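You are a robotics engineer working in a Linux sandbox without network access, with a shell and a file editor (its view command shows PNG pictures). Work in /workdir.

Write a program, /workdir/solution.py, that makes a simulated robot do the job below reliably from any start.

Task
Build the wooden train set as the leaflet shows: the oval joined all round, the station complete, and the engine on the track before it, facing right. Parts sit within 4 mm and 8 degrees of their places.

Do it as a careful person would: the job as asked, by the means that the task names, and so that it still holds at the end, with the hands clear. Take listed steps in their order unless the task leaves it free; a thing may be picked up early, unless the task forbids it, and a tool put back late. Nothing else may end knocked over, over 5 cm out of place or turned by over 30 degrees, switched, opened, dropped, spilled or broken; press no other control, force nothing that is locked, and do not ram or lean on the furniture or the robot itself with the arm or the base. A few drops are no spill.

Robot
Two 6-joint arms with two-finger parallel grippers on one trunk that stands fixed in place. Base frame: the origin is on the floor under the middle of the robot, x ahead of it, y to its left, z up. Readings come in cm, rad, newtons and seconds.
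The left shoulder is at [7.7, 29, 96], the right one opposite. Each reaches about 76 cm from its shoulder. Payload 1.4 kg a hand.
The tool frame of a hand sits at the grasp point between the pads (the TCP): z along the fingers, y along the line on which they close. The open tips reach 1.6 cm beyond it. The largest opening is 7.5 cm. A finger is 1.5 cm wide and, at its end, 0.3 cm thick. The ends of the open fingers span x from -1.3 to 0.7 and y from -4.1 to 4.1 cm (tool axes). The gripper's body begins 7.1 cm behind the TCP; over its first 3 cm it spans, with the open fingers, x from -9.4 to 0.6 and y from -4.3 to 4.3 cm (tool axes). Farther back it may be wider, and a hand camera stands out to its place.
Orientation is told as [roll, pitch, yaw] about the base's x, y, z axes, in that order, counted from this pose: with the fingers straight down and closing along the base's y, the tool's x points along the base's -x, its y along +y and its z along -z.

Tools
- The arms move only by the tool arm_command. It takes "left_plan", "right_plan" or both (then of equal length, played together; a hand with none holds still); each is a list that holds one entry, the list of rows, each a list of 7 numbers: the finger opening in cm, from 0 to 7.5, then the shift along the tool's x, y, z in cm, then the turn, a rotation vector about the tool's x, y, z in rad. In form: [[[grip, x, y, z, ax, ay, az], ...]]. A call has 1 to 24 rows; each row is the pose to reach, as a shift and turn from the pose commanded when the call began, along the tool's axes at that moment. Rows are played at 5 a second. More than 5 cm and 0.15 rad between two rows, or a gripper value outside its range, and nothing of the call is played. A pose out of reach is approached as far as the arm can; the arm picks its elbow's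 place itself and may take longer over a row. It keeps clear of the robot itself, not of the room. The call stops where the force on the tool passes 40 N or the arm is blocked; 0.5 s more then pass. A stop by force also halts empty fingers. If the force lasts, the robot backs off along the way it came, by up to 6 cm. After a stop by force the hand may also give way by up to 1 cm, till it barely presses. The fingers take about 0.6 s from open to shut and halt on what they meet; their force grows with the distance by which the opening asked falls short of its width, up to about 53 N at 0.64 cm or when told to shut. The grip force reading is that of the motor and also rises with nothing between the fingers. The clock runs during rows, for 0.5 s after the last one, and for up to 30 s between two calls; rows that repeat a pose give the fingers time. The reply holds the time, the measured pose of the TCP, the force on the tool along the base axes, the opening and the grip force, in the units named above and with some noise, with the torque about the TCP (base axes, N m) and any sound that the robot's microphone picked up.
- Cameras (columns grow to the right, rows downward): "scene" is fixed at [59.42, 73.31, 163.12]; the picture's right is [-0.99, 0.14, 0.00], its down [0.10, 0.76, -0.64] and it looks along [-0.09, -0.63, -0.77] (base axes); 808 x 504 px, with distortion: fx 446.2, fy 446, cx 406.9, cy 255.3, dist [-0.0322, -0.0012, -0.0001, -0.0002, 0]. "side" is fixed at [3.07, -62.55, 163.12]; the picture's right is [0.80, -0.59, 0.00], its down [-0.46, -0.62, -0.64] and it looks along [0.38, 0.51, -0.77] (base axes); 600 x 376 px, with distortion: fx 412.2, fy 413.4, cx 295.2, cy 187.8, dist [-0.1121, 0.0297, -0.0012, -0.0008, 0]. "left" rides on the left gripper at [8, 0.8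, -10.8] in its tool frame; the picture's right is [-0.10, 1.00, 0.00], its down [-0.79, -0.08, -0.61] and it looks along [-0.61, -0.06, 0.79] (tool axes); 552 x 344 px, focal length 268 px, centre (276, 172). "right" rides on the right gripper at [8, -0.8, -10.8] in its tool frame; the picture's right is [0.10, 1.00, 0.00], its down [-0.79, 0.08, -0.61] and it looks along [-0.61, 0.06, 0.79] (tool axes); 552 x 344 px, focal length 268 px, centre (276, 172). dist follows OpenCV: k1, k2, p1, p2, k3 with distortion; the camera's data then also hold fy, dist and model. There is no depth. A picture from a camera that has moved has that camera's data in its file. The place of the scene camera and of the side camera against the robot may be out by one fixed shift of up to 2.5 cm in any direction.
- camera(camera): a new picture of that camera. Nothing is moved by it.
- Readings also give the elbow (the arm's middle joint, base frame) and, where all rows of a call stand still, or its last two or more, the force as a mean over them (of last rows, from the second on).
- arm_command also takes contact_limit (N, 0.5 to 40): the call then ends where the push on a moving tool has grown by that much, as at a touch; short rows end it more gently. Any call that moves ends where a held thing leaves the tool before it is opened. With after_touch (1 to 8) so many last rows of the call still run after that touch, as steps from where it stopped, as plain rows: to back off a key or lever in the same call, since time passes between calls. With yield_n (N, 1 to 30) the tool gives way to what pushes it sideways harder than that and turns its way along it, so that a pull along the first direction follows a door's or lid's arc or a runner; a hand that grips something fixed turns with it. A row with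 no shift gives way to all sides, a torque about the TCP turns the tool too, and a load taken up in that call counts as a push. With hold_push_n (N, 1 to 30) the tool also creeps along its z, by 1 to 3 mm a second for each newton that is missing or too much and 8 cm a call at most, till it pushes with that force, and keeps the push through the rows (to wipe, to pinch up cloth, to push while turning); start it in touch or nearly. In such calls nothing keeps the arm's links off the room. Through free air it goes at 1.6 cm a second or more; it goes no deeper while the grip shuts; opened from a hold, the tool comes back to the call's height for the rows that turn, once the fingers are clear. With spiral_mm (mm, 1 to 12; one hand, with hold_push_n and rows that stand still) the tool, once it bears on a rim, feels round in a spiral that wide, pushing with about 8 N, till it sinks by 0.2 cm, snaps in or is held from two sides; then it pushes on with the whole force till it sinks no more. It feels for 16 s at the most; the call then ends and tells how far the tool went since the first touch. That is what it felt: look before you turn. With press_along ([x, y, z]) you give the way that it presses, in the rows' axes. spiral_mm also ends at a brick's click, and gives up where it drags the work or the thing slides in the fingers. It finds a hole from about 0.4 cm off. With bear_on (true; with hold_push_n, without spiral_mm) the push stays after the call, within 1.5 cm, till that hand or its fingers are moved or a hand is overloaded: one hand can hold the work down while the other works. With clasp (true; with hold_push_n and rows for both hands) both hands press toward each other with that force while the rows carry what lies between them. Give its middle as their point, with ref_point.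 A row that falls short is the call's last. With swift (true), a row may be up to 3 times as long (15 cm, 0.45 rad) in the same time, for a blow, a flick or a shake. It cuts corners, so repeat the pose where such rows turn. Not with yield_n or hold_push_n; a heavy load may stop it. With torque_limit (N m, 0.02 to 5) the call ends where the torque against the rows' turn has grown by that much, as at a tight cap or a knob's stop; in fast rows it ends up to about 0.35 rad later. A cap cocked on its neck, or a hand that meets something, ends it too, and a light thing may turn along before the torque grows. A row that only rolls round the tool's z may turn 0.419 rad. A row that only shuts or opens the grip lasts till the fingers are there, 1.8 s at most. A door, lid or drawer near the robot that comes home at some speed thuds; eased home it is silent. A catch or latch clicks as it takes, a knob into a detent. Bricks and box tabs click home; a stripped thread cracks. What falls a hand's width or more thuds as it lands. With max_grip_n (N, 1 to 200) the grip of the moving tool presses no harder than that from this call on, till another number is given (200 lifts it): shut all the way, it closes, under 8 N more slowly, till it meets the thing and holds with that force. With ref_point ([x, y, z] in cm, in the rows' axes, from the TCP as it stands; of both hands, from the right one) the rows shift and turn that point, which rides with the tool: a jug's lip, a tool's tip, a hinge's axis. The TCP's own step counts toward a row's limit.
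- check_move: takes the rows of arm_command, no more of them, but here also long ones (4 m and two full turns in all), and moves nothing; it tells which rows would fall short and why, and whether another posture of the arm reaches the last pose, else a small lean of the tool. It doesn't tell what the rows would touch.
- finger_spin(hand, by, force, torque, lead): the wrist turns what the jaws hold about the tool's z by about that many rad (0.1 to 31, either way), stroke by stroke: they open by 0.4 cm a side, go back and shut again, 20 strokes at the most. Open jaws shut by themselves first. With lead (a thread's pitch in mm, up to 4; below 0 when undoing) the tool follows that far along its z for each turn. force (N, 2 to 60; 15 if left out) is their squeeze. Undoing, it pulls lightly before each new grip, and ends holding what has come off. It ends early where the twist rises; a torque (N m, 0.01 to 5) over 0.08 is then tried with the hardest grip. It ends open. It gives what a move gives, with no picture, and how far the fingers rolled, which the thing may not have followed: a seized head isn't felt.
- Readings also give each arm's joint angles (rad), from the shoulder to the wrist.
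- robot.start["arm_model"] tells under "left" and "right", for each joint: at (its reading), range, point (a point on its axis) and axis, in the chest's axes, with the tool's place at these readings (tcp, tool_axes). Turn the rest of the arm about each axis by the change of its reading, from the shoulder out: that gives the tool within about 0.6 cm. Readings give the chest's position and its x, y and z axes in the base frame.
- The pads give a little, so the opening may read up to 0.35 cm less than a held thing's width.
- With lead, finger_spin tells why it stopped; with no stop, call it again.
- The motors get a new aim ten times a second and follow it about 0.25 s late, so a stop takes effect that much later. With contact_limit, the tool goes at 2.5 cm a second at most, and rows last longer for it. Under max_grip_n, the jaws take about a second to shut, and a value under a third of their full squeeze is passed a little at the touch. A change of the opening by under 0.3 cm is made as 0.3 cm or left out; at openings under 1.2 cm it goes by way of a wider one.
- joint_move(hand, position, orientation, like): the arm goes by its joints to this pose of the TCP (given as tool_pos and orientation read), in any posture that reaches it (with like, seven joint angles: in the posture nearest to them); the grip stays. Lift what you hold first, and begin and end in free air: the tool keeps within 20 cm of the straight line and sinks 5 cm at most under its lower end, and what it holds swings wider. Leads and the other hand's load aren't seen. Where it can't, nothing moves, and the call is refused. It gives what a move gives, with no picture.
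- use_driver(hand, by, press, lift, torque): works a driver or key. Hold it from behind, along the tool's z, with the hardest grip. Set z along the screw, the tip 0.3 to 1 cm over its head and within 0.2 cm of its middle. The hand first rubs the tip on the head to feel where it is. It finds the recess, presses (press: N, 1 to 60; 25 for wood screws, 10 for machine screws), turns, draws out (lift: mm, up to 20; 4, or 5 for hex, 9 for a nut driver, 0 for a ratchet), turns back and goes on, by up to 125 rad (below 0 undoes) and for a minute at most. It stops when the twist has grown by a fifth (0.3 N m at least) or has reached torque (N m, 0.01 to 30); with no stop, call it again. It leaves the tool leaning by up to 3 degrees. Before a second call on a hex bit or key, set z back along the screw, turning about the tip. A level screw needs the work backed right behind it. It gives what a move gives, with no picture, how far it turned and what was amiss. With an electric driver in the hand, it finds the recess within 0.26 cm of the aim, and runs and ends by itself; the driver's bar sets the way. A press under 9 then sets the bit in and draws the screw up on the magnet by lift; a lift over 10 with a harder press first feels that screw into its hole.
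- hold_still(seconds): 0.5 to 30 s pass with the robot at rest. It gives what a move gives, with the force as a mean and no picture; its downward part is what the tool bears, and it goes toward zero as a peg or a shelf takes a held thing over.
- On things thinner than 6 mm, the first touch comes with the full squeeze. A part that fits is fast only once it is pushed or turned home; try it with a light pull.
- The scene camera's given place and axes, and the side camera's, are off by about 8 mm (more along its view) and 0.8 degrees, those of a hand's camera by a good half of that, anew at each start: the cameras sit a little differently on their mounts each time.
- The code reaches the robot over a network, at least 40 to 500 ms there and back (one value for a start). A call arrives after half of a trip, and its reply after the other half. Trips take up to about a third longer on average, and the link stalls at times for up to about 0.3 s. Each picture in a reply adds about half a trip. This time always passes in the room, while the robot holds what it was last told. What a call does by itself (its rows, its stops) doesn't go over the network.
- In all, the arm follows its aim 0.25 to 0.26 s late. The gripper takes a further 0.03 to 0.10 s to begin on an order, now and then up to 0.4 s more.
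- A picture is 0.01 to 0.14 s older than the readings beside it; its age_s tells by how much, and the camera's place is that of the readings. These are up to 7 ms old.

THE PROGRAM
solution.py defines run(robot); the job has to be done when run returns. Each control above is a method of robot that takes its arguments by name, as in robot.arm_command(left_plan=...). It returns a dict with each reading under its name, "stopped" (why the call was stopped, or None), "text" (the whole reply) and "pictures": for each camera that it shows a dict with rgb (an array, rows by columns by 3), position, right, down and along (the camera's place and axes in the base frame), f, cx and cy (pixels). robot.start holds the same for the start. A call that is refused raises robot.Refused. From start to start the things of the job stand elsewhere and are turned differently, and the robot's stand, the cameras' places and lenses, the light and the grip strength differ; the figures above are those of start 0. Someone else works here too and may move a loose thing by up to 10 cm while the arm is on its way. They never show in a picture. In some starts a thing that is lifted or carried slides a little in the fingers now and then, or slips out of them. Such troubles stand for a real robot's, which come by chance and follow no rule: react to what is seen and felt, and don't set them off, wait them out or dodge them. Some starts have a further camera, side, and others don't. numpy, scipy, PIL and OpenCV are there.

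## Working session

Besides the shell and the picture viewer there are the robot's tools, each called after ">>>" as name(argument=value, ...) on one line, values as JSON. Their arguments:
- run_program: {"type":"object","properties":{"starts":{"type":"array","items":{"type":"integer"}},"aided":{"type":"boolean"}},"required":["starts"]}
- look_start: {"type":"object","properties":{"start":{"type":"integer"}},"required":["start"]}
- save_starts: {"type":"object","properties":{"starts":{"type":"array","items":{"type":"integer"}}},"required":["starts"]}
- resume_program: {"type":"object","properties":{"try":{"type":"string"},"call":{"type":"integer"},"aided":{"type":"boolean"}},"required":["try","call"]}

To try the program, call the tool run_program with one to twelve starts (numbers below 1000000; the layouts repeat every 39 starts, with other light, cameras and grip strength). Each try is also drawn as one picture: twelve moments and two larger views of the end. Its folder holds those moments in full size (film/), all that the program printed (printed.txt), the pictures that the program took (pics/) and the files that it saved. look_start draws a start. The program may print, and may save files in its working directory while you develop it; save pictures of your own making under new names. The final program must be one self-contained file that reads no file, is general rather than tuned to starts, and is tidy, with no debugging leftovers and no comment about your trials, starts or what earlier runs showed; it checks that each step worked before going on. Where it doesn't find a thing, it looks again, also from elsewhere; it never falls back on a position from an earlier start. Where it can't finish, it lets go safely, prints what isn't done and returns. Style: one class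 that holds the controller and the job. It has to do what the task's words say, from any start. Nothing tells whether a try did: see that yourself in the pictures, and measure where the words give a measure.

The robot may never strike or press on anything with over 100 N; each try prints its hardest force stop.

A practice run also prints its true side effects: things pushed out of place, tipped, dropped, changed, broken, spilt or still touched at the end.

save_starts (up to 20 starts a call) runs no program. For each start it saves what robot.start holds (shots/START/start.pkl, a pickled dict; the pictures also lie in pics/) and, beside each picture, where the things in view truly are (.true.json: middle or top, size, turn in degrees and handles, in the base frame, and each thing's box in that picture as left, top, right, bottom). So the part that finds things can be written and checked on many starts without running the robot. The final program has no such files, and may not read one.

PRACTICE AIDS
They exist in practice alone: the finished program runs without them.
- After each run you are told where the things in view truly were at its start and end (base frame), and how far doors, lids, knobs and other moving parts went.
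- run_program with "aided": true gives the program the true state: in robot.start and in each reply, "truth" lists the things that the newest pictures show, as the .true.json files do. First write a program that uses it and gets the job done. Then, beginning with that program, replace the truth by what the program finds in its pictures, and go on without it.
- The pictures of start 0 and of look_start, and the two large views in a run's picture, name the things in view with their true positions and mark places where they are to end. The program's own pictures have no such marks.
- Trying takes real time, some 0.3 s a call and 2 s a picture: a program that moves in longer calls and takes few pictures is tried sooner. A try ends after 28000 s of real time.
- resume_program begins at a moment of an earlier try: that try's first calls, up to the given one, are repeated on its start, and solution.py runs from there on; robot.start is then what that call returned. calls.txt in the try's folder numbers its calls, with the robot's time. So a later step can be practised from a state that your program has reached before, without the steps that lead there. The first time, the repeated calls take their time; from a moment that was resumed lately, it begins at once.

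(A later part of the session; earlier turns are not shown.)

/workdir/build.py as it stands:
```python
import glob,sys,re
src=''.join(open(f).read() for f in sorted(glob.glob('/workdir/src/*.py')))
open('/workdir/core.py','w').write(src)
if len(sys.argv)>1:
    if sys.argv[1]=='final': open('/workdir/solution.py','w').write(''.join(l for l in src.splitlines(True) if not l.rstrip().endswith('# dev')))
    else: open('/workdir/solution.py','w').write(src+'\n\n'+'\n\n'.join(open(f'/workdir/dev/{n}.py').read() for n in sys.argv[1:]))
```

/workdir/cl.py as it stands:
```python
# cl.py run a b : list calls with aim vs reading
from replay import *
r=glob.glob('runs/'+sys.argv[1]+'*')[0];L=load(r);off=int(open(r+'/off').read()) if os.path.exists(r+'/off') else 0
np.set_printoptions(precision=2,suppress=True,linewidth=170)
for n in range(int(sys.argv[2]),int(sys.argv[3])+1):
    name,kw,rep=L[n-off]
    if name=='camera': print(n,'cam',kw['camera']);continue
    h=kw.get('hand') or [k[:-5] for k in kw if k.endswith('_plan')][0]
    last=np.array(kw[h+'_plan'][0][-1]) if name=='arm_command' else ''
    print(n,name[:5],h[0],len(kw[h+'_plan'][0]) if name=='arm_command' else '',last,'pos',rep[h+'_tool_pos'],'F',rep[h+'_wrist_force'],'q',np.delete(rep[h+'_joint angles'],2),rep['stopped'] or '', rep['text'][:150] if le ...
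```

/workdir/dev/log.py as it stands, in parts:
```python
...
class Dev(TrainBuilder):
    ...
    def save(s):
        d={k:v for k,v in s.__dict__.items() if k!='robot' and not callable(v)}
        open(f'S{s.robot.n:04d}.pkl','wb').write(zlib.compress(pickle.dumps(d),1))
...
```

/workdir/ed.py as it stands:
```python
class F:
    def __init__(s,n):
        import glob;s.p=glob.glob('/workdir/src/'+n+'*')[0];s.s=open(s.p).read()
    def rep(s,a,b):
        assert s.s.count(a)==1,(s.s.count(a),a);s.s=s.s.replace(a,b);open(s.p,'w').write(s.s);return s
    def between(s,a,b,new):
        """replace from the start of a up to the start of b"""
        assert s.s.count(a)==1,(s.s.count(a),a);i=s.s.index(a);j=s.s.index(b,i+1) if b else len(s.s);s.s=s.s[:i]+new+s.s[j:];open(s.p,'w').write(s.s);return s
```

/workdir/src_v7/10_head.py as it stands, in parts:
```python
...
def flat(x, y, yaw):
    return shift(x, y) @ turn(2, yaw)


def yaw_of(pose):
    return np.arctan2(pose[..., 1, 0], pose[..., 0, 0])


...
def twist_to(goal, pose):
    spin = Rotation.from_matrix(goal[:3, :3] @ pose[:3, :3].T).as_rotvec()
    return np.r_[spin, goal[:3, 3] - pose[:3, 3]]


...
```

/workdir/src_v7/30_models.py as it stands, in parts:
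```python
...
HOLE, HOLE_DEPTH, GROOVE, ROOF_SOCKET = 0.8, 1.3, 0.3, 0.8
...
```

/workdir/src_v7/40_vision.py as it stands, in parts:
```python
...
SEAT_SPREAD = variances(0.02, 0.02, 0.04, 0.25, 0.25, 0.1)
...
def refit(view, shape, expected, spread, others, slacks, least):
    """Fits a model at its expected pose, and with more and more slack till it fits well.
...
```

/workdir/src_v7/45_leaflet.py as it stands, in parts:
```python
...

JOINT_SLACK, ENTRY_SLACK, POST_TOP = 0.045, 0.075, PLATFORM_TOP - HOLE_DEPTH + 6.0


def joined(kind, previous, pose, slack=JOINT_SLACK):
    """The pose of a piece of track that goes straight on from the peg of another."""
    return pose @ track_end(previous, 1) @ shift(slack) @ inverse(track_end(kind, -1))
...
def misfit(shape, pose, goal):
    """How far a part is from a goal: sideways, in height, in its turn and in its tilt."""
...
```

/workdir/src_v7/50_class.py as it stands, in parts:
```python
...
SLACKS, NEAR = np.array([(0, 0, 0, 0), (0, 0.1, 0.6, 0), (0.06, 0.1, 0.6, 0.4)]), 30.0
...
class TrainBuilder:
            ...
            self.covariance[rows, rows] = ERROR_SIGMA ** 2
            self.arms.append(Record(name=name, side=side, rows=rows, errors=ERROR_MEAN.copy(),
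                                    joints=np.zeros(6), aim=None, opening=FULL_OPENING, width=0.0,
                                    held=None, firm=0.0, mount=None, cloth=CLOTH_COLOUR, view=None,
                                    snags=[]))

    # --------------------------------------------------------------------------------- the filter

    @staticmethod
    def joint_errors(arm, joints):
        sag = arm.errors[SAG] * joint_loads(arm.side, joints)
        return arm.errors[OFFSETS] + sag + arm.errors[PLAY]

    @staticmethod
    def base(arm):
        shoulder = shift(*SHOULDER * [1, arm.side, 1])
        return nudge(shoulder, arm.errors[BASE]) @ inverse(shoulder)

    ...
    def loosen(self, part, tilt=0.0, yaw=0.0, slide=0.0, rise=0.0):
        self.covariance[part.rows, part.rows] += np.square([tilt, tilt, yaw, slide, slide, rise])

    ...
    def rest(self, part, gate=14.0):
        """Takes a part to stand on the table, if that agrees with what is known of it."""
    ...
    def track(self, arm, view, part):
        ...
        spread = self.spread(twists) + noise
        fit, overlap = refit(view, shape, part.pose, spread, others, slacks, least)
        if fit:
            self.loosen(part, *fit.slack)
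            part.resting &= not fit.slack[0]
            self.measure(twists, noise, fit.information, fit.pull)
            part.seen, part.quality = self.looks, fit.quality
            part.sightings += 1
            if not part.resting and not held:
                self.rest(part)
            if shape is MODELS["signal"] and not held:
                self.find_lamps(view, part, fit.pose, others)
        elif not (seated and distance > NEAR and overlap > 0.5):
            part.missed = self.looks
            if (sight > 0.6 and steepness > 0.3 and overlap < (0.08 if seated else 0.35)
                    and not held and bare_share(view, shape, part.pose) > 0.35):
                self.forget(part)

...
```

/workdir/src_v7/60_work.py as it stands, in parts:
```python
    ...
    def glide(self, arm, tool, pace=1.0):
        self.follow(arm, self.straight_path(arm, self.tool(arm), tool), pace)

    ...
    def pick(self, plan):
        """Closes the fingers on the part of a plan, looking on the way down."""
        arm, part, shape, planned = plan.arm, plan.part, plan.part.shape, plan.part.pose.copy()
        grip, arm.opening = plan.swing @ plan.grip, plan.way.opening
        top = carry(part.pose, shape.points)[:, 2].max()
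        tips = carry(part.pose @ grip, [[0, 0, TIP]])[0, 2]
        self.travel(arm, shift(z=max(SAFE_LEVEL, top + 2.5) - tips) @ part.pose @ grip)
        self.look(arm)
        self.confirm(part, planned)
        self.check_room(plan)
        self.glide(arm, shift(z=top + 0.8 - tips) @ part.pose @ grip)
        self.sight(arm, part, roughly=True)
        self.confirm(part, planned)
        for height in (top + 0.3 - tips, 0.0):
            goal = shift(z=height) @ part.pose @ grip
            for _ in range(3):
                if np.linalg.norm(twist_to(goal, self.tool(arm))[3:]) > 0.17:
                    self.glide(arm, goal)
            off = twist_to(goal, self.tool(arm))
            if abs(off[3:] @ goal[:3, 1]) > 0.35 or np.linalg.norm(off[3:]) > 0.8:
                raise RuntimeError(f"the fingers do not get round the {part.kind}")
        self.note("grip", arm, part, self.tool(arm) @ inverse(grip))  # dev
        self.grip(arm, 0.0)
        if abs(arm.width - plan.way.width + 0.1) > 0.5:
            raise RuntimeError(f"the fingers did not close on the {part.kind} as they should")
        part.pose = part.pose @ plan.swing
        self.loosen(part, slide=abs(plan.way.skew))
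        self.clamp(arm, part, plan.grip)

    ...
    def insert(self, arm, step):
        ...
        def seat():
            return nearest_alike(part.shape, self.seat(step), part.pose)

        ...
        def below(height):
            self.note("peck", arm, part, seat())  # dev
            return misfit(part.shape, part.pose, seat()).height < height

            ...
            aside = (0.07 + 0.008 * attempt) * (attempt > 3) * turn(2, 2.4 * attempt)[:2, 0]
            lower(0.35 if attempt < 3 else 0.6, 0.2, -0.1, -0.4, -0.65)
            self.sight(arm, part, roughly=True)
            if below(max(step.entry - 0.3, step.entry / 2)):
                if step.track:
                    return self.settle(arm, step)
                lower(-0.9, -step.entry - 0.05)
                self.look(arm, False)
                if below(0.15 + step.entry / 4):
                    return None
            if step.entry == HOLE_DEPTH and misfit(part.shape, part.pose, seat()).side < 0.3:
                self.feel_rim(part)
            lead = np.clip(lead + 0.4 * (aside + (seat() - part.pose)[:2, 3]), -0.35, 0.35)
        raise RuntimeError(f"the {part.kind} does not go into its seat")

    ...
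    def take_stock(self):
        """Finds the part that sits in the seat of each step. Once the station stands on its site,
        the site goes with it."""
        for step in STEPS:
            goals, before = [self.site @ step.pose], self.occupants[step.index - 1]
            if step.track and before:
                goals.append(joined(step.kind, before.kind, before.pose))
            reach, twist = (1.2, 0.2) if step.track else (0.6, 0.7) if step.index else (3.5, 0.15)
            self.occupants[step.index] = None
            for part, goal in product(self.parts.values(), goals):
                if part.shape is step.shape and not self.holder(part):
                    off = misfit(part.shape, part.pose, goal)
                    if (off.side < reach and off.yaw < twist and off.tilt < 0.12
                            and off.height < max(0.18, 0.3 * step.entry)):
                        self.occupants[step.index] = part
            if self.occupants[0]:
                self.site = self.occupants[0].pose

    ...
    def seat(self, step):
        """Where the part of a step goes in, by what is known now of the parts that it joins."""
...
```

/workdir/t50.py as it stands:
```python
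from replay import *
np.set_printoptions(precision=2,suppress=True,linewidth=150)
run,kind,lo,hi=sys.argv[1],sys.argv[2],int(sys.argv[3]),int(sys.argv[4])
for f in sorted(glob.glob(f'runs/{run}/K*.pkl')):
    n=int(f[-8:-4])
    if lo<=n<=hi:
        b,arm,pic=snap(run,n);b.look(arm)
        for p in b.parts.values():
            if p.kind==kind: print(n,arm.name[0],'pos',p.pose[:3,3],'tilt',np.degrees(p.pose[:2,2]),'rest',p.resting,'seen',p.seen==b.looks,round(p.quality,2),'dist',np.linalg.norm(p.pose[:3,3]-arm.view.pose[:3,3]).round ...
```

```bash
cd /workdir && ls runs/042_start131 | head -8; ls runs/042_start131 | wc -l; head -c 1500 runs/042_start131/printed.txt; echo; cat t40.py; cat dev/rec.py dev/main.py
```

```text
K0005.pkl
K0007.pkl
K0009.pkl
K0011.pkl
K0013.pkl
K0015.pkl
K0018.pkl
K0020.pkl
456
4 retries;  [575 t=1004] END sta 0.0/0.0/0, cur 0.5/0.0/0, cur 0.4/-0.1/1, cur 0.6/-0.0/0, cur 1.3/0.1/1, str 0.8/0.1/1, cur 2.3/0.2/1, cur 0.7/0.1/1, cur 0.4/0.1/0, cur 1.2/0.1/1, eng 1.0/-0.2/0, sig 1.2/-0.0/0, tre 0.3/-0.1/0, tre 0.6/-0.0/0, pos 0.4/0.1/0, pos 0.5/0.1/0, roo 0.3/0.2/0

from replay import *
import sys
r=glob.glob('runs/'+sys.argv[1]+'*')[0];kind=sys.argv[2]
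last=None
for f in sorted(glob.glob(r+'/K*.pkl')):
    d=pickle.load(open(f,'rb'))
    s=[(p.slot,list(map(int,p.pose[:3,3].round(0))),int(round(np.degrees(yaw_of(p.pose))/5)*5),round(float(p.lamps),1)) for p in d['parts'].values() if p.kind==kind]
    if s!=last: print(f[-8:-4],d['looks'],s)
    last=s
import pickle, time, sys, zlib
class Rec:
    """records every call"""
    def __init__(s, robot):
        s.r=robot; s.Refused=robot.Refused; s.start=robot.start; s.f=open('calls.pkl','wb'); s.n=0; s.t=0; s.truth=robot.start.get('truth'); s.last=robot.start
        st=dict(robot.start); st['pictures']={k:v for k,v in st['pictures'].items() if k in ('left','right')}
        pickle.dump(('start',{},st),s.f)
    def __getattr__(s,name):
        def call(**kw):
            r=getattr(s.r,name)(**kw); s.n+=1; s.t=r.get('time_s',s.t); s.truth=r.get('truth',s.truth)
            if 'time_s' in r: s.last=r
            pickle.dump((name,kw,r),s.f); s.f.flush(); return r
        return call
def run(robot):
    import contextlib
    b=Dev(Rec(robot));cv2.setNumThreads(1)
    with open('log.txt','w',buffering=1) as f, contextlib.redirect_stdout(f):
        try:
            if robot.start['time_s']>0: b.load(open('/workdir/resume.txt').read().strip());b.carry_on()
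            else: b.build()
        except Exception: traceback.print_exc(file=sys.stdout)
        b.save()
        if b.site is not None: b.report()
    L=open('log.txt').read().splitlines()
    print(sum('Setback' in l for l in L),'retries;',L[-2][:100] if 'Error' in L[-2] else '',L[-1][:330])
```

```bash
cd /workdir && for r in runs/04[02]_start*; do echo -n "$r "; grep "engine" $r/log.txt | grep "peck" | tail -1 | cut -c1-70; echo -n "            "; grep "engine" $r/log.txt | grep "after" | tail -1| cut -c1-70; done
```

```text
runs/040_start78   [371] peck engine l d=[-0.3 -0.3  0.6] rot=[-0.2  0.2  0. ] q=0.89 w
              [374] after engine l d=[-0.6 -0.  -0.5] rot=[ 0.1 -0.1  0.1] q=0.85 
runs/040_start83   [351] peck engine l d=[ 0.8 -0.5 -0. ] rot=[-0.1  0.   0.1] q=0.90 w
              [354] after engine l d=[ 0.7 -0.3 -0.4] rot=[0.6 0.3 0.3] q=0.91 w=3
runs/040_start84   [391] peck engine l d=[0.3 0.8 0.2] rot=[-0.  -0.1  0.2] q=0.75 w=2.
              [394] after engine l d=[ 0.3  1.5 -1. ] rot=[ 1.8 -0.1  0.7] q=0.70 
runs/040_start85   [375] peck engine l d=[ 0.6 -0.8  1.2] rot=[ 0.3 -0.1  0.1] q=0.85 w
              [378] after engine l d=[ 0.5 -0.6 -0.4] rot=[ 1.3  0.1 -0.2] q=0.80 
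runs/040_start86   [305] peck engine l d=[ 0.1 -0.5  0.1] rot=[-0.1 -0.2  0.1] q=0.79 w
              [308] after engine l d=[ 0.1  0.1 -0.7] rot=[ 1.3 -0.1  0.1] q=0.77 
runs/040_start87   [373] peck engine l d=[-0.8  0.3  0.5] rot=[0.  0.1 0.1] q=0.88 w=2.
              [376] after engine l d=[-0.7  0.5 -0.5] rot=[ 0.8  0.1 -0.2] q=0.80 
runs/040_start88   [428] peck engine l d=[0.3 0.2 0.1] rot=[-0.2 -0.   0. ] q=0.88 w=2.
              [431] after engine l d=[ 0.4  0.1 -0.3] rot=[ 0.1  0.2 -0. ] q=0.78 
runs/040_start89   [423] peck engine l d=[-0.2 -0.6  0.6] rot=[-0.1  0.1  0.1] q=0.68 w
              [426] after engine l d=[-0.2 -0.1 -0.8] rot=[1.3 0.4 1. ] q=0.68 w=3
runs/042_start129   [408] peck engine l d=[-0.3 -0.2  0.8] rot=[-0.1  0.1 -0. ] q=0.86 w
              [411] after engine l d=[ 0.3 -0.6  0.3] rot=[ 0.5 -0.1  0.2] q=0.82 
runs/042_start130   [466] peck engine l d=[-0.9 -0.8  0.6] rot=[-0.3  0.1  0.1] q=0.88 w
              [469] after engine l d=[-0.7 -0.8 -0.2] rot=[-0.2 -0.1 -0.2] q=0.81 
runs/042_start131   [376] peck engine l d=[ 0.3 -1.3  0.5] rot=[ 0.1 -0.1  0.3] q=0.68 w
              [379] after engine l d=[ 0.2 -0.7 -1.3] rot=[1.  0.2 0.4] q=0.63 w=3
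runs/042_start132   [328] peck engine l d=[ 0.7 -1.6  1.5] rot=[-0.1 -0.2  0.1] q=0.84 w
              [331] after engine l d=[ 0.7 -2.   0.5] rot=[0.4 0.  0.3] q=0.90 w=3
runs/042_start133   [389] peck engine l d=[ 0.5 -0.8 -0.4] rot=[-0.2 -0.1  0.2] q=0.84 w
              [392] after engine l d=[ 0.4 -0.3 -1. ] rot=[1.2 0.1 0. ] q=0.80 w=3
runs/042_start134   [376] peck engine l d=[-0.1 -0.2  1.1] rot=[-0.2 -0.  -0.2] q=0.82 w
              [379] after engine l d=[-0.2  0.3 -0.5] rot=[ 0.3 -0.2 -0. ] q=0.78 
runs/042_start135   [326] peck engine l d=[ 0.3 -0.4 -0.3] rot=[-0.  -0.2  0.1] q=0.82 w
              [329] after engine l d=[ 0.3  0.1 -1. ] rot=[ 1.3 -0.1  0.2] q=0.70 
runs/042_start136   [389] peck engine l d=[-0.2 -0.   0.3] rot=[-0.2 -0.   0.2] q=0.84 w
              [392] after engine l d=[-0.2  0.1 -0.3] rot=[0.5 0.  0.3] q=0.83 w=3
runs/042_start137   [361] peck engine l d=[ 0.  -0.5  1.1] rot=[-0.2 -0.2  0.3] q=0.79 w
              [364] after engine l d=[-0.3  0.  -0.4] rot=[ 1.2 -0.1 -0.8] q=0.71 
runs/042_start138   [360] peck engine l d=[-0.3  1.8 -0.2] rot=[0.  0.  0.1] q=0.75 w=2.
              [363] after engine l d=[-0.2  2.8 -0.6] rot=[ 1.4 -0.2  0.1] q=0.74 
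```

```bash
cd /workdir && cat > p2.py <<'EOF'
from ed import F
F('50').rep('''            if not part.resting and not held:
                self.rest(part)
''','''            if not part.resting and not held:
                self.rest(part)
            if not (part.resting or held or seated) and part.pose[2, 2] < np.cos(0.08):
                self.try_level(view, part, others)
''').rep('''    @staticmethod
    def find_lamps(''','''    def try_level(self, view, part, others):
        """Takes a part that seems to lean to stand level, if that fits a picture better."""
        level = flat(*part.pose[:2, 3], yaw_of(part.pose))
        fit = refit(view, part.shape, level, SEAT_SPREAD, others, SLACKS[1:2].repeat(2, 0),
                    part.quality)[0]
        if fit:
            part.pose = fit.pose
            self.loosen(part, 0.05, 0.05, 0.3, 0.3)
            self.rest(part)

    @staticmethod
    def find_lamps(''')
F('60').rep('''                    self.glide(arm, goal)
            off = twist_to(goal''','''                    self.glide(arm, goal, pace)
            off = twist_to(goal''').rep('''        for height in (top + 0.3 - tips, 0.0):
''','''        for height, pace in ((top + 0.3 - tips, 1.0), (0.0, 0.15)):
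''').rep('''                if below(0.15 + step.entry / 4):
                    return None
''','''                astray = misfit(part.shape, part.pose, seat()).middle > 0.15 + 0.02 * attempt
                if below(0.15 + step.entry / 4) and not (astray and step.kind == "engine"):
                    return None
''')
EOF
python3 p2.py && python3 build.py rec log main && python3 t50.py 042_start131 roof 500 525; python3 t50.py 040_start88 roof 455 490
```

```text
502 l pos [58.82 44.84  2.58] tilt [1.21 0.27] rest False seen True 0.96 dist 15.0 sd [0.42 0.41 0.56 0.36 0.44 0.07]
507 l pos [55.92 40.57 -0.  ] tilt [ 0. -0.] rest True seen True 0.89 dist 24.0 sd [0.11 0.11 2.95 0.47 0.49 0.01]
510 l pos [56.07 40.61 -0.  ] tilt [-0. -0.] rest True seen True 0.84 dist 27.0 sd [0.11 0.11 2.92 0.46 0.49 0.01]
513 l pos [55.93 40.6  -0.  ] tilt [-0. -0.] rest True seen True 0.9 dist 24.0 sd [0.11 0.11 2.9  0.46 0.49 0.01]
516 l pos [55.92 40.63  0.  ] tilt [-0. -0.] rest True seen True 0.9 dist 26.0 sd [0.11 0.11 2.96 0.47 0.49 0.01]
518 l pos [55.84 40.65  0.05] tilt [13.39 -7.69] rest False seen True 0.91 dist 27.0 sd [0.96 0.98 0.65 0.35 0.39 0.29]
520 l pos [55.89 40.63 -0.  ] tilt [0. 0.] rest True seen True 0.87 dist 23.0 sd [0.11 0.11 2.9  0.46 0.49 0.01]
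523 l pos [56.01 40.53  0.  ] tilt [0.02 0.  ] rest True seen True 0.97 dist 25.0 sd [0.11 0.11 0.77 0.35 0.39 0.01]
525 l pos [56.03 40.5   0.  ] tilt [ 0.02 -0.  ] rest True seen True 1.0 dist 23.0 sd [0.11 0.11 0.6  0.34 0.39 0.01]
456 l pos [31.73 22.44  0.  ] tilt [0.03 0.04] rest True seen True 0.95 dist 39.0 sd [0.11 0.1  1.06 0.26 0.29 0.01]
458 l pos [31.75 22.42  0.  ] tilt [0.03 0.04] rest True seen True 0.97 dist 38.0 sd [0.11 0.1  0.86 0.26 0.28 0.01]
463 l pos [31.73 22.4   0.  ] tilt [0.03 0.04] rest True seen True 0.92 dist 37.0 sd [0.11 0.1  0.77 0.26 0.28 0.01]
465 l pos [32.   23.82  0.  ] tilt [ 0.06 -0.06] rest True seen True 0.61 dist 32.0 sd [0.11 0.11 0.89 0.27 0.29 0.01]
467 l pos [32.04 23.92  0.  ] tilt [ 0.03 -0.05] rest True seen True 0.61 dist 32.0 sd [0.11 0.11 0.93 0.27 0.3  0.01]
469 l pos [32.05 24.03  0.  ] tilt [ 0.05 -0.04] rest True seen True 0.64 dist 31.0 sd [0.11 0.11 0.85 0.27 0.31 0.01]
471 l pos [32.07 24.08 -0.  ] tilt [ 0.05 -0.04] rest True seen True 0.65 dist 31.0 sd [0.11 0.11 0.83 0.27 0.31 0.01]
474 l pos [32.04 23.76 -0.68] tilt [7.62 9.76] rest False seen True 0.95 dist 34.0 sd [1.58 1.13 1.07 0.3  0.45 0.31]
476 l pos [31.74 22.51 -0.  ] tilt [-0. -0.] rest True seen True 0.91 dist 25.0 sd [0.11 0.11 2.93 0.41 0.41 0.01]
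479 l pos [31.64 22.14  0.16] tilt [ 5.59 12.51] rest False seen True 0.89 dist 26.0 sd [1.62 1.22 0.83 0.27 0.29 0.32]
482 r pos [31.64 22.14  0.16] tilt [ 5.58 12.51] rest False seen False 0.89 dist 60.0 sd [1.62 1.22 0.83 0.27 0.29 0.32]
484 r pos [31.64 22.15  0.16] tilt [ 5.58 12.51] rest False seen False 0.89 dist 59.0 sd [1.62 1.22 0.83 0.27 0.29 0.32]
```

```bash
cd /workdir && cat > p2.py <<'EOF'
from ed import F
F('50').rep('''        fit = refit(view, part.shape, level, SEAT_SPREAD, others, SLACKS[1:2].repeat(2, 0),
                    part.quality)[0]
''','''        fit = refit(view, part.shape, level, SEAT_SPREAD, others, SLACKS[:2], part.quality)[0]
''')
F('60').rep('''            reach, twist = (1.2, 0.2) if step.track else (0.6, 0.7) if step.index else (3.5, 0.15)
''','''            reach, twist = SEAT_LIMITS.get(step.kind, (0.6, 0.7))
''')
F('45').rep('''PLATFORM_TOP - HOLE_DEPTH + 6.0
''','''PLATFORM_TOP - HOLE_DEPTH + 6.0
# How far a part may be shifted and turned and still count as sitting in its seat.
SEAT_LIMITS = {"station": (3.5, 0.15), "curve": (1.2, 0.2), "straight": (1.2, 0.2),
               "engine": (0.42, 0.7)}
''')
EOF
python3 p2.py && python3 build.py rec log main && python3 t50.py 042_start131 roof 500 525; python3 t50.py 040_start88 roof 470 480; grep -n "Setback\|aside\|doubt\|search" runs/042_start136/log.txt | cut -c1-150
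```

```text
502 l pos [58.82 44.84  2.58] tilt [1.21 0.27] rest False seen True 0.96 dist 15.0 sd [0.42 0.41 0.56 0.36 0.44 0.07]
507 l pos [55.92 40.58 -0.  ] tilt [ 0. -0.] rest True seen True 0.89 dist 24.0 sd [0.11 0.11 2.95 0.47 0.49 0.01]
510 l pos [56.07 40.61 -0.  ] tilt [-0. -0.] rest True seen True 0.84 dist 27.0 sd [0.11 0.11 2.92 0.46 0.49 0.01]
513 l pos [55.93 40.6  -0.  ] tilt [-0. -0.] rest True seen True 0.9 dist 24.0 sd [0.11 0.11 2.9  0.46 0.49 0.01]
516 l pos [55.92 40.63  0.  ] tilt [-0. -0.] rest True seen True 0.9 dist 26.0 sd [0.11 0.11 2.96 0.47 0.49 0.01]
518 l pos [55.84 40.65  0.05] tilt [13.39 -7.69] rest False seen True 0.91 dist 27.0 sd [0.96 0.98 0.65 0.35 0.39 0.29]
520 l pos [55.89 40.63 -0.  ] tilt [0. 0.] rest True seen True 0.87 dist 23.0 sd [0.11 0.11 2.9  0.46 0.49 0.01]
523 l pos [56.01 40.53  0.  ] tilt [0.02 0.  ] rest True seen True 0.97 dist 25.0 sd [0.11 0.11 0.77 0.35 0.39 0.01]
525 l pos [56.03 40.5   0.  ] tilt [ 0.02 -0.  ] rest True seen True 1.0 dist 23.0 sd [0.11 0.11 0.6  0.34 0.39 0.01]
471 l pos [32.07 24.08 -0.  ] tilt [ 0.05 -0.04] rest True seen True 0.65 dist 31.0 sd [0.11 0.11 0.83 0.27 0.31 0.01]
474 l pos [32.04 23.76 -0.68] tilt [7.62 9.76] rest False seen True 0.95 dist 34.0 sd [1.58 1.13 1.07 0.3  0.45 0.31]
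476 l pos [31.74 22.51 -0.  ] tilt [-0. -0.] rest True seen True 0.91 dist 25.0 sd [0.11 0.11 2.93 0.41 0.41 0.01]
479 l pos [31.64 22.14  0.16] tilt [ 5.59 12.51] rest False seen True 0.89 dist 26.0 sd [1.62 1.22 0.83 0.27 0.29 0.32]
1:[28 t=44] doubt 0 [82.08 19.61  3.  ]
2:[30 t=48] doubt 0 [82.11 19.57  3.  ]
3:[32 t=51] doubt 0 [ 77.84 -16.43   3.  ]
4:[35 t=58] doubt 0 [ 77.84 -16.43   3.  ]
5:[37 t=60] doubt 0 [ 60.46 -43.82   3.  ]
6:[39 t=64] aside post [32.32 -7.05] 1.11
23:[94 t=123] doubt 2 [ 61.04 -44.21   3.9 ]
118:[369 t=425] doubt 10 [32.96 64.57  3.  ]
153:[475 t=543] aside post [ 41.04 -32.87] 2.91
154:Setback: the right arm was stopped: stopped in row 1 (right hand): the force on the tool passed its limit at 40 N (the readings are from after the
155:[486 t=558] aside post [ 41.03 -32.76] 4.46
169:Setback: the post is not where it was expected
```

```bash
cd /workdir && cat t41.py; python3 t40.py 042_start136 post | head -40
```

```text
# clearance of the hand from tall parts along the real commanded rows: t41 RUN kind lo hi
from replay import *
r=glob.glob('runs/'+sys.argv[1]+'*')[0];L=load(r);kind=sys.argv[2];lo,hi=int(sys.argv[3]),int(sys.argv[4])
S=[f for f in sorted(glob.glob(r+'/S*.pkl')) if int(f[-8:-4])<=lo][-1];b=state(S)
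np.set_printoptions(precision=1,suppress=True)
for n in range(lo,hi+1):
    name,kw,rep=L[n]
    if name!='arm_command': continue
    h=[k[:-5] for k in kw if k.endswith('_plan')][0];arm=b.arms[h=='right']
    q=np.delete(rep[h+'_joint angles'],2);end=b.tool(arm,q);rows=np.array(kw[h+'_plan'][0])
    T=shift(*rows[:,1:4].T);T[:,:3,:3]=Rotation.from_rotvec(rows[:,4:]).as_matrix();T=end@inverse(T[-1])@T
    for p in b.parts.values():
        if p.kind!=kind: continue
        P=carry(p.pose,p.shape.points);top=P[P[:,2]>P[:,2].max()-.2].mean(0)
        loc=carry(inverse(T),[top])[:,0];d=np.linalg.norm(loc[:,None]-hand_points(rep[h+'_width']),axis=2).min(1)
        if d.min()<4: print(n,'row',d.argmin(),'of',len(d),'dist',d.min().round(2),'top in tool',loc[d.argmin()],'w',rep[h+'_width'])
0005 0 []
0011 3 [(7, [34, -6, 0], 40, 0.0)]
0013 4 [(7, [34, -6, 0], 40, 0.0), (10, [82, 22, 0], -5, 0.0)]
0015 5 [(7, [33, -6, 0], 40, 0.0), (10, [83, 22, 0], -5, 0.0)]
0018 6 [(7, [34, -6, 0], 40, 0.0), (10, [83, 22, 0], -5, 0.0)]
0020 7 [(7, [33, -7, 0], 35, 0.0), (10, [82, 20, 0], -5, 0.0)]
0022 8 [(7, [32, -7, 0], 35, 0.0), (10, [82, 20, 0], -10, 0.0)]
0024 9 [(7, [32, -7, 0], 35, 0.0), (10, [82, 20, 0], -10, 0.0), (14, [78, -16, 0], 10, 0.0)]
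0028 11 [(7, [32, -7, 0], 35, 0.0), (10, [82, 20, 0], -10, 0.0), (14, [78, -16, 0], 10, 0.0), (18, [60, -44, 0], -15, 0.0)]
0035 14 [(7, [32, -7, 0], 35, 0.0), (14, [78, -16, 0], 10, 0.0), (18, [60, -44, 0], -15, 0.0)]
0039 16 [(7, [32, -7, 0], 35, 0.0), (18, [60, -44, 0], -15, 0.0)]
0041 17 [(7, [32, -7, 0], 35, 0.0), (18, [61, -44, 0], -10, 0.0)]
0043 18 [(7, [32, -7, 0], 35, 0.0), (18, [60, -44, 0], -10, 0.0)]
0049 19 [(7, [32, -7, 3], 30, 0.0), (18, [60, -44, 0], -10, 0.0)]
0051 20 [(7, [35, -30, 2], 55, 0.0), (18, [61, -44, 0], -10, 0.0)]
0055 21 [(7, [35, -30, 0], 55, 0.0), (18, [60, -44, 0], -10, 0.0)]
0057 22 [(7, [35, -30, 0], 55, 0.0), (18, [61, -44, 0], -10, 0.0)]
0083 30 [(7, [35, -30, 0], 55, 0.0), (18, [61, -44, 1], -10, 0.0)]
0099 37 [(7, [35, -30, 0], 55, 0.0), (18, [60, -43, 1], -10, 0.0)]
0127 48 [(7, [35, -30, 0], 55, 0.0), (18, [61, -44, 0], -10, 0.0)]
0205 77 [(18, [61, -44, 0], -10, 0.0), (7, [41, -33, 0], 160, 0.0)]
0358 132 [(18, [61, -44, 0], -10, 0.0), (7, [41, -33, 0], 160, 0.0), (10, [33, 65, 0], 50, 0.0)]
0374 137 [(18, [61, -44, 0], -10, 0.0), (7, [41, -33, 0], 160, 0.0), (10, [35, 65, 0], 50, 0.0)]
0470 171 [(18, [61, -44, 0], -10, 0.0), (7, [41, -33, 0], 155, 0.0), (10, [35, 65, 0], 50, 0.0)]
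0480 175 [(18, [61, -44, 0], -10, 0.0), (7, [41, -33, 0], 160, 0.0), (10, [35, 65, 0], 50, 0.0)]
0496 179 [(18, [61, -44, 0], -10, 0.0), (7, [41, -33, 3], 160, 0.0), (10, [35, 65, 0], 50, 0.0)]
0499 180 [(18, [61, -44, 0], -10, 0.0), (7, [40, -35, 2], 70, 0.0), (10, [35, 65, 0], 50, 0.0)]
0503 181 [(18, [61, -44, 0], -10, 0.0), (7, [40, -35, 0], 70, 0.0), (10, [35, 65, 0], 50, 0.0)]
0505 182 [(18, [61, -44, 0], -10, 0.0), (7, [40, -34, 0], 70, 0.0), (10, [35, 65, 0], 50, 0.0)]
0513 184 [(18, [61, -44, 0], -10, 0.0), (7, [40, -34, 3], 70, 0.0), (10, [35, 65, 0], 50, 0.0)]
0515 185 [(18, [61, -44, 0], -10, 0.0), (7, [36, -4, 4], 120, 0.0), (10, [35, 65, 0], 50, 0.0)]
0517 186 [(18, [61, -44, 0], -10, 0.0), (7, [36, -4, 2], 120, 0.0), (10, [35, 65, 0], 50, 0.0)]
0519 187 [(18, [61, -44, 0], -10, 0.0), (7, [36, -4, 1], 115, 0.0), (10, [35, 65, 0], 50, 0.0)]
0521 188 [(18, [61, -44, 0], -10, 0.0), (7, [36, -3, 1], 115, 0.0), (10, [35, 65, 0], 50, 0.0)]
0524 189 [(18, [61, -44, 0], -10, 0.0), (7, [36, -3, 0], 115, 0.0), (10, [35, 65, 0], 50, 0.0)]
0530 191 [(18, [61, -44, 0], -10, 0.0), (7, [36, -3, 0], 115, 0.0)]
0542 194 [(18, [60, -44, 3], -10, 0.0), (7, [36, -3, 0], 115, 0.0)]
0544 195 [(18, [36, -10, 4], 85, 0.0), (7, [36, -3, 0], 115, 0.0)]
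0546 196 [(18, [36, -10, 2], 85, 0.0), (7, [36, -3, 1], 115, 0.0)]
0550 198 [(18, [36, -9, 1], 90, 0.0), (7, [36, -3, 1], 115, 0.0)]
```

```bash
cd /workdir && python3 t41.py 042_start136 post 100 206; sed -n 20,60p runs/042_start136/log.txt | cut -c1-120; ls runs/042_start136/film
```

```text
111 row 0 of 1 dist 3.55 top in tool [-2.7 -6.7 -2.5] w 3.98
113 row 4 of 5 dist 2.52 top in tool [-2.7 -6.8 -3.8] w 3.98
115 row 0 of 1 dist 2.35 top in tool [-2.7 -6.9 -4.2] w 3.98
117 row 0 of 1 dist 2.63 top in tool [-2.6 -7.  -4. ] w 3.98
119 row 0 of 1 dist 2.52 top in tool [-2.7 -7.  -4.1] w 3.98
121 row 0 of 2 dist 1.97 top in tool [-2.9 -6.9 -4.2] w 5.07
122 row 0 of 2 dist 3.08 top in tool [-3.  -6.9 -2.8] w 5.07
148 row 0 of 1 dist 3.86 top in tool [ 8.7 -3.7 -5.7] w 3.94
150 row 0 of 1 dist 3.95 top in tool [ 8.8 -3.8 -5.7] w 3.94
152 row 0 of 1 dist 3.96 top in tool [ 8.9 -3.8 -5.7] w 3.94
154 row 0 of 1 dist 3.86 top in tool [ 8.9 -3.7 -5.7] w 3.94
156 row 0 of 2 dist 3.87 top in tool [ 9.  -3.7 -5.7] w 5.03
  [89] settle curve r d=[-0.7 -0.7 -0. ] rot=[0.1 0.2 0. ] q=0.93 w=3.98
  [91] settle curve r d=[ 0.2 -0.   0.6] rot=[-0.2  0.1  0.1] q=0.95 w=3.98
  [94] after curve r d=[ 0.2 -0.   0.3] rot=[ 0.4 -0.3  0.1] q=0.98 w=5.07
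[94 t=123] doubt 2 [ 61.04 -44.21   3.9 ]
[96 t=128] step 2 curve [ 43.81 -24.74] 0.35 True 0.0
  [104] grip curve r d=[ 0.7 -0.   0. ] rot=[-0.1 -0.1 -0.1] q=0.99 w=5.34
  [107] lifted curve r d=[0.1 0.1 1. ] rot=[ 0.   0.  -1.1] q=0.90 w=3.98
  [112] hover curve r d=[-0.9 -0.3 17.5] rot=[ 0.1 -0.  -0.1] q=0.86 w=3.98
  [114] peck curve r d=[-0.9 -0.6  4.2] rot=[-0.1  0.1  0.2] q=0.93 w=3.98
  [114] settle curve r d=[-0.7 -1.1  4.2] rot=[-0.   0.  -0.1] q=0.93 w=3.98
  [116] settle curve r d=[-0.8 -0.9  0.1] rot=[ 0.1  0.1 -0.2] q=0.93 w=3.98
  [118] settle curve r d=[1.9 0.6 2.1] rot=[ 0.1 -0.1 -0.2] q=0.89 w=3.98
  [120] settle curve r d=[-0.5  0.3  0.9] rot=[ 0.1  0.2 -0.1] q=0.95 w=3.98
  [123] after curve r d=[-0.9  0.1  0.6] rot=[ 0.1  0.3 -0.2] q=0.95 w=5.07
[123 t=155] step 3 curve [ 53.63 -19.43] 0.73 True 0.0
  [130] grip curve r d=[-0.1  0.6 -0.8] rot=[ 0.1 -0.   0.1] q=0.99 w=5.34
  [133] lifted curve r d=[ 0.6 -0.1 -0.3] rot=[ 0.2 -0.2 -1. ] q=0.94 w=3.94
  [137] hover curve r d=[-0.9  1.1 17.4] rot=[-0.3  0.3  0.2] q=0.87 w=3.94
  [139] peck curve r d=[-0.8 -0.  11.4] rot=[-0.   0.1 -0. ] q=0.92 w=3.94
  [141] peck curve r d=[-1.2 -0.2 11.6] rot=[-0.2  0.4  0.3] q=0.93 w=3.94
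  [143] peck curve r d=[-1.2 -0.  11.3] rot=[-0.   0.6  0.2] q=0.92 w=3.94
  [145] peck curve r d=[-0.9 -0.1 11.5] rot=[-0.1  0.4 -0.1] q=0.94 w=3.94
  [147] peck curve r d=[-1.  -0.2  4.3] rot=[-0.1  0.4 -0.2] q=0.96 w=3.94
  [147] settle curve r d=[-2.4 -0.6  3.9] rot=[ 0.3  0.5 -0.7] q=0.96 w=3.94
  [149] settle curve r d=[-1.  -1.1  0.5] rot=[-0.1  0.1 -0.1] q=0.91 w=3.94
  [151] settle curve r d=[-0.7  0.9  0.8] rot=[-0.2  0.2 -0.1] q=0.90 w=3.94
  [153] settle curve r d=[-0.7  1.1  1.1] rot=[-0.   0.2  0.1] q=0.90 w=3.94
  [155] settle curve r d=[-0.2  1.   1. ] rot=[-0.   0.1  0.1] q=0.92 w=3.94
  [158] after curve r d=[-0.1  0.9  0.2] rot=[-0.  -0.   0.2] q=0.95 w=5.03
[158 t=184] step 4 curve [32.32 23.81] 1.51 False 0.0
  [167] grip curve l d=[ 0.4  0.1 -0.2] rot=[-0.  -0.2  0. ] q=1.00 w=5.38
  [170] lifted curve l d=[-0.3 -0.7 -0. ] rot=[ 0.3 -0.3 -1.5] q=0.96 w=3.98
  [173] down curve l d=[ 0.   0.2 -0.4] rot=[-0.   0.2  0. ] q=0.93 w=3.98
[176 t=207] step 4 curve [33.79  8.81] 0.5 True 0.0
  [185] grip curve r d=[ 0.4 -0.5 -1.2] rot=[-0.1 -0.1 -0. ] q=0.99 w=5.46
  [188] lifted curve r d=[ 1.8 -0.2  1.3] rot=[ 0.1 -0.3 -1.5] q=0.84 w=3.98
  [192] hover curve r d=[-1.7 -1.6 16. ] rot=[-0.2  0.3 -0.1] q=0.89 w=3.98
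  [194] peck curve r d=[-0.9  0.1  5.1] rot=[-0.1  0.1 -0. ] q=0.96 w=3.98
  [194] settle curve r d=[-0.7  2.   5.3] rot=[-0.1  0.1  0.2] q=0.96 w=3.98
  [196] settle curve r d=[-1.5  1.5  0.3] rot=[0.1 0.3 0.2] q=0.84 w=3.98
  [198] settle curve r d=[ 0.2 -0.6  0.9] rot=[-0.1  0.1  0.1] q=0.90 w=3.98
00_0s.png
01_26s.png
02_68s.png
03_90s.png
04_120s.png
05_173s.png
06_216s.png
07_300s.png
08_374s.png
09_465s.png
10_644s.png
11_689s.png
```

```bash
cd /workdir && python3 - <<'EOF'
from PIL import Image
fs=['03_90s','04_120s','05_173s','06_216s']
ims=[Image.open(f'runs/042_start136/film/{f}.png').convert('RGB') for f in fs]
w,h=ims[0].size;print(w,h)
M=Image.new('RGB',(2*w,2*h))
for i,m in enumerate(ims): M.paste(m,((i%2)*w,(i//2)*h))
M.save('v/a.png')
EOF
```

```text
640 400
```

View /workdir/v/a.png

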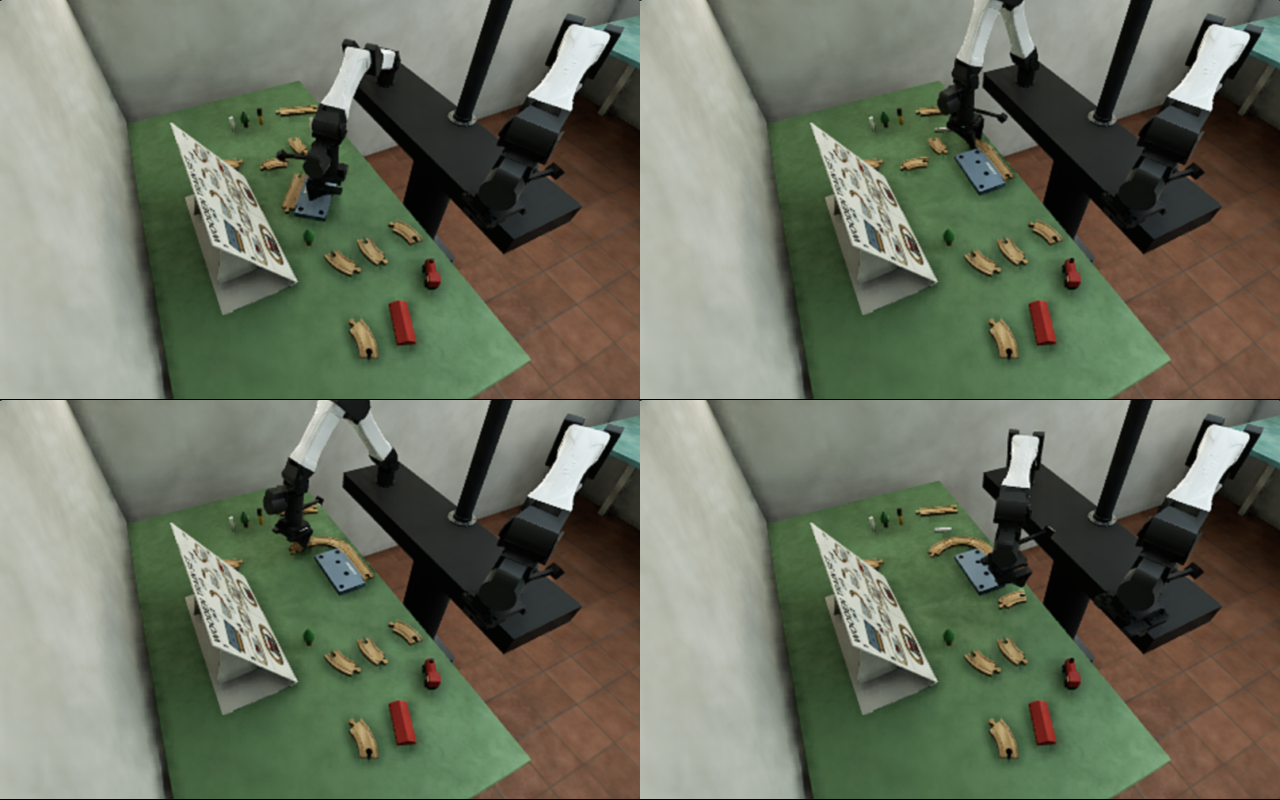

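```bash
cd /workdir && sed -n 5,20p runs/042_start136/log.txt | cut -c1-120; python3 cl.py 042_start136 48 66; ls runs/042_start136/L00[5-9]*; python3 lv.py 042_start136 51 55 57 59; cat lv.py
```

```text
[37 t=60] doubt 0 [ 60.46 -43.82   3.  ]
[39 t=64] aside post [32.32 -7.05] 1.11
  [46] grip post r d=[0.4 0.4 1.2] rot=[ 0.   0.1 -0. ] q=0.97 w=2.89
  [49] lifted post r d=[0.8 0.4 1.6] rot=[ 0.4 -0.9 -0.1] q=1.00 w=1.36
  [52] down post r d=[-0.7  0.4 -0.4] rot=[ 0.   0.1 -0.1] q=1.00 w=1.36
[55 t=81] step 0 station [53.29 -5.1 ] 0.8 True 0.0
  [61] grip station r d=[-1.   0.1 -1.3] rot=[-0.1  0.3  0.2] q=0.99 w=5.73
  [64] lifted station r d=[-0.7  0.1 -0.2] rot=[-0.   0.1 -0.2] q=0.97 w=4.33
  [68] down station r d=[-0.8 -0.7 -0.1] rot=[-0.1  0.1 -0.1] q=0.99 w=4.33
[71 t=103] step 1 curve [ 29.86 -23.85] 1.56 True 0.0
  [78] grip curve r d=[1.  0.3 1.3] rot=[-0.  -0.2  0.2] q=1.00 w=5.42
  [81] lifted curve r d=[ 0.5 -0.2  1.3] rot=[-0.1  0.1 -1.7] q=0.93 w=3.98
  [85] hover curve r d=[-1.2 -0.8 16.3] rot=[-0.   0.2  0. ] q=0.93 w=3.98
  [87] peck curve r d=[-0.3 -0.4  4.6] rot=[0.  0.1 0. ] q=0.95 w=3.98
  [87] settle curve r d=[-0.3 -0.7  4.6] rot=[0.  0.1 0. ] q=0.95 w=3.98
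  [89] settle curve r d=[-0.7 -0.7 -0. ] rot=[0.1 0.2 0. ] q=0.93 w=3.98
48 arm_c r 3 [ 0.   -0.36 -0.04 -3.49 -0.   -0.01  0.  ] pos [32.06, -5.21, 82.64] F [-0.6, -2.2, -1.6] q [0.75 0.58 1.69 0.82 1.59 0.17]  
49 cam right
50 arm_c r 9 [  0.    10.19 -22.44   1.21   0.03   0.06  -0.39] pos [36.16, -29.4, 81.56] F [0.8, 0.6, 1.9] q [ 0.15  0.38  2.07  0.66  1.62 -0.82]  
51 cam right
52 arm_c r 4 [ 0.   -0.05  0.12  2.2   0.    0.   -0.  ] pos [36.13, -29.39, 79.58] F [-0.4, 0.5, 2.8] q [ 0.15  0.43  2.09  0.58  1.62 -0.82]  
53 arm_c r 2 [ 2.46 -0.    0.    0.    0.    0.    0.  ] pos [36.04, -29.37, 79.28] F [2.9, -0.1, 0.3] q [ 0.15  0.44  2.1   0.58  1.62 -0.82]  
54 arm_c r 4 [ 2.46 -0.1  -0.33 -4.32  0.01 -0.01  0.  ] pos [36.07, -29.39, 83.19] F [-1.0, -0.4, -1.1] q [ 0.15  0.35  2.04  0.73  1.62 -0.82]  
55 cam right
56 arm_c r 17 [  5.75 -31.93   7.22  -1.68   0.02  -0.06  -1.49] pos [48.3, 1.14, 84.8] F [-2.6, -2.4, -1.3] q [ 0.73  1.05  0.77  1.26  1.6  -1.73]  
57 cam right
58 arm_c r 6 [ 5.75 -0.34  0.11  6.02  0.    0.   -0.  ] pos [48.32, 1.31, 78.83] F [-0.2, -0.1, 1.5] q [ 0.73  1.1   0.91  1.06  1.6  -1.73]  
59 cam right
60 arm_c r 4 [ 5.75  0.   -0.19  0.33  0.01  0.   -0.  ] pos [48.41, 1.42, 78.38] F [-2.2, -2.7, 0.6] q [ 0.73  1.12  0.9   1.06  1.6  -1.73]  
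61 arm_c r 4 [ 5.75 -0.06  0.25  0.98 -0.01 -0.    0.  ] pos [48.41, 1.41, 77.65] F [2.2, 2.2, 1.8] q [ 0.73  1.13  0.92  1.03  1.6  -1.73]  
62 arm_c r 2 [ 0.  0. -0.  0. -0.  0.  0.] pos [48.38, 1.42, 77.63] F [-2.6, -2.0, 1.3] q [ 0.73  1.13  0.91  1.04  1.6  -1.74]  
63 arm_c r 6 [ 0.    0.29 -0.41 -3.83  0.01  0.    0.  ] pos [48.0, 1.09, 79.36] F [-0.2, -0.3, -2.9] q [ 0.73  1.12  0.87  1.13  1.59 -1.74]  
64 cam right
65 arm_c r 20 [ 0.   -5.98 12.4  -0.76  0.01  0.01  2.48] pos [35.93, -4.55, 80.09] F [5.1, 4.5, -4.4] q [0.65 0.71 1.59 0.8  1.6  0.67]  
66 arm_c r 1 [ 0.    0.42 -0.06  2.    0.01  0.01 -0.01] pos [35.82, -4.57, 78.58] F [-3.3, -2.3, -1.6] q [0.65 0.74 1.6  0.76 1.6  0.67]  
runs/042_start136/L0051.jpg
runs/042_start136/L0055.jpg
runs/042_start136/L0057.jpg
runs/042_start136/L0059.jpg
runs/042_start136/L0064.jpg
runs/042_start136/L0067.jpg
runs/042_start136/L0071.jpg
runs/042_start136/L0073.jpg
runs/042_start136/L0075.jpg
runs/042_start136/L0081.jpg
runs/042_start136/L0083.jpg
runs/042_start136/L0085.jpg
runs/042_start136/L0087.jpg
runs/042_start136/L0089.jpg
runs/042_start136/L0091.jpg
runs/042_start136/L0094.jpg
runs/042_start136/L0096.jpg
runs/042_start136/L0099.jpg
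# lv.py run n1 n2 ... : montage of overlay looks (nearest at or before)
import sys,glob,cv2
from mont import mont
r=glob.glob('runs/'+sys.argv[1]+'*')[0];fs=sorted(glob.glob(r+'/L*.jpg'));ims=[];lab=[]
for a in sys.argv[2:]:
    if '-' in a: lo,hi=map(int,a.split('-'));sel=[f for f in fs if lo<=int(f[-8:-4])<=hi]
    else: sel=[[f for f in fs if int(f[-8:-4])<=int(a)][-1]]
    for f in sel: ims.append(cv2.imread(f)[:,:,::-1]);lab.append(f[-8:-4])
n=len(ims);mont(ims,1 if n==1 else 2 if n<=4 else 3,s=1 if n==1 else .66 if n<=4 else .45,label=lab)
```

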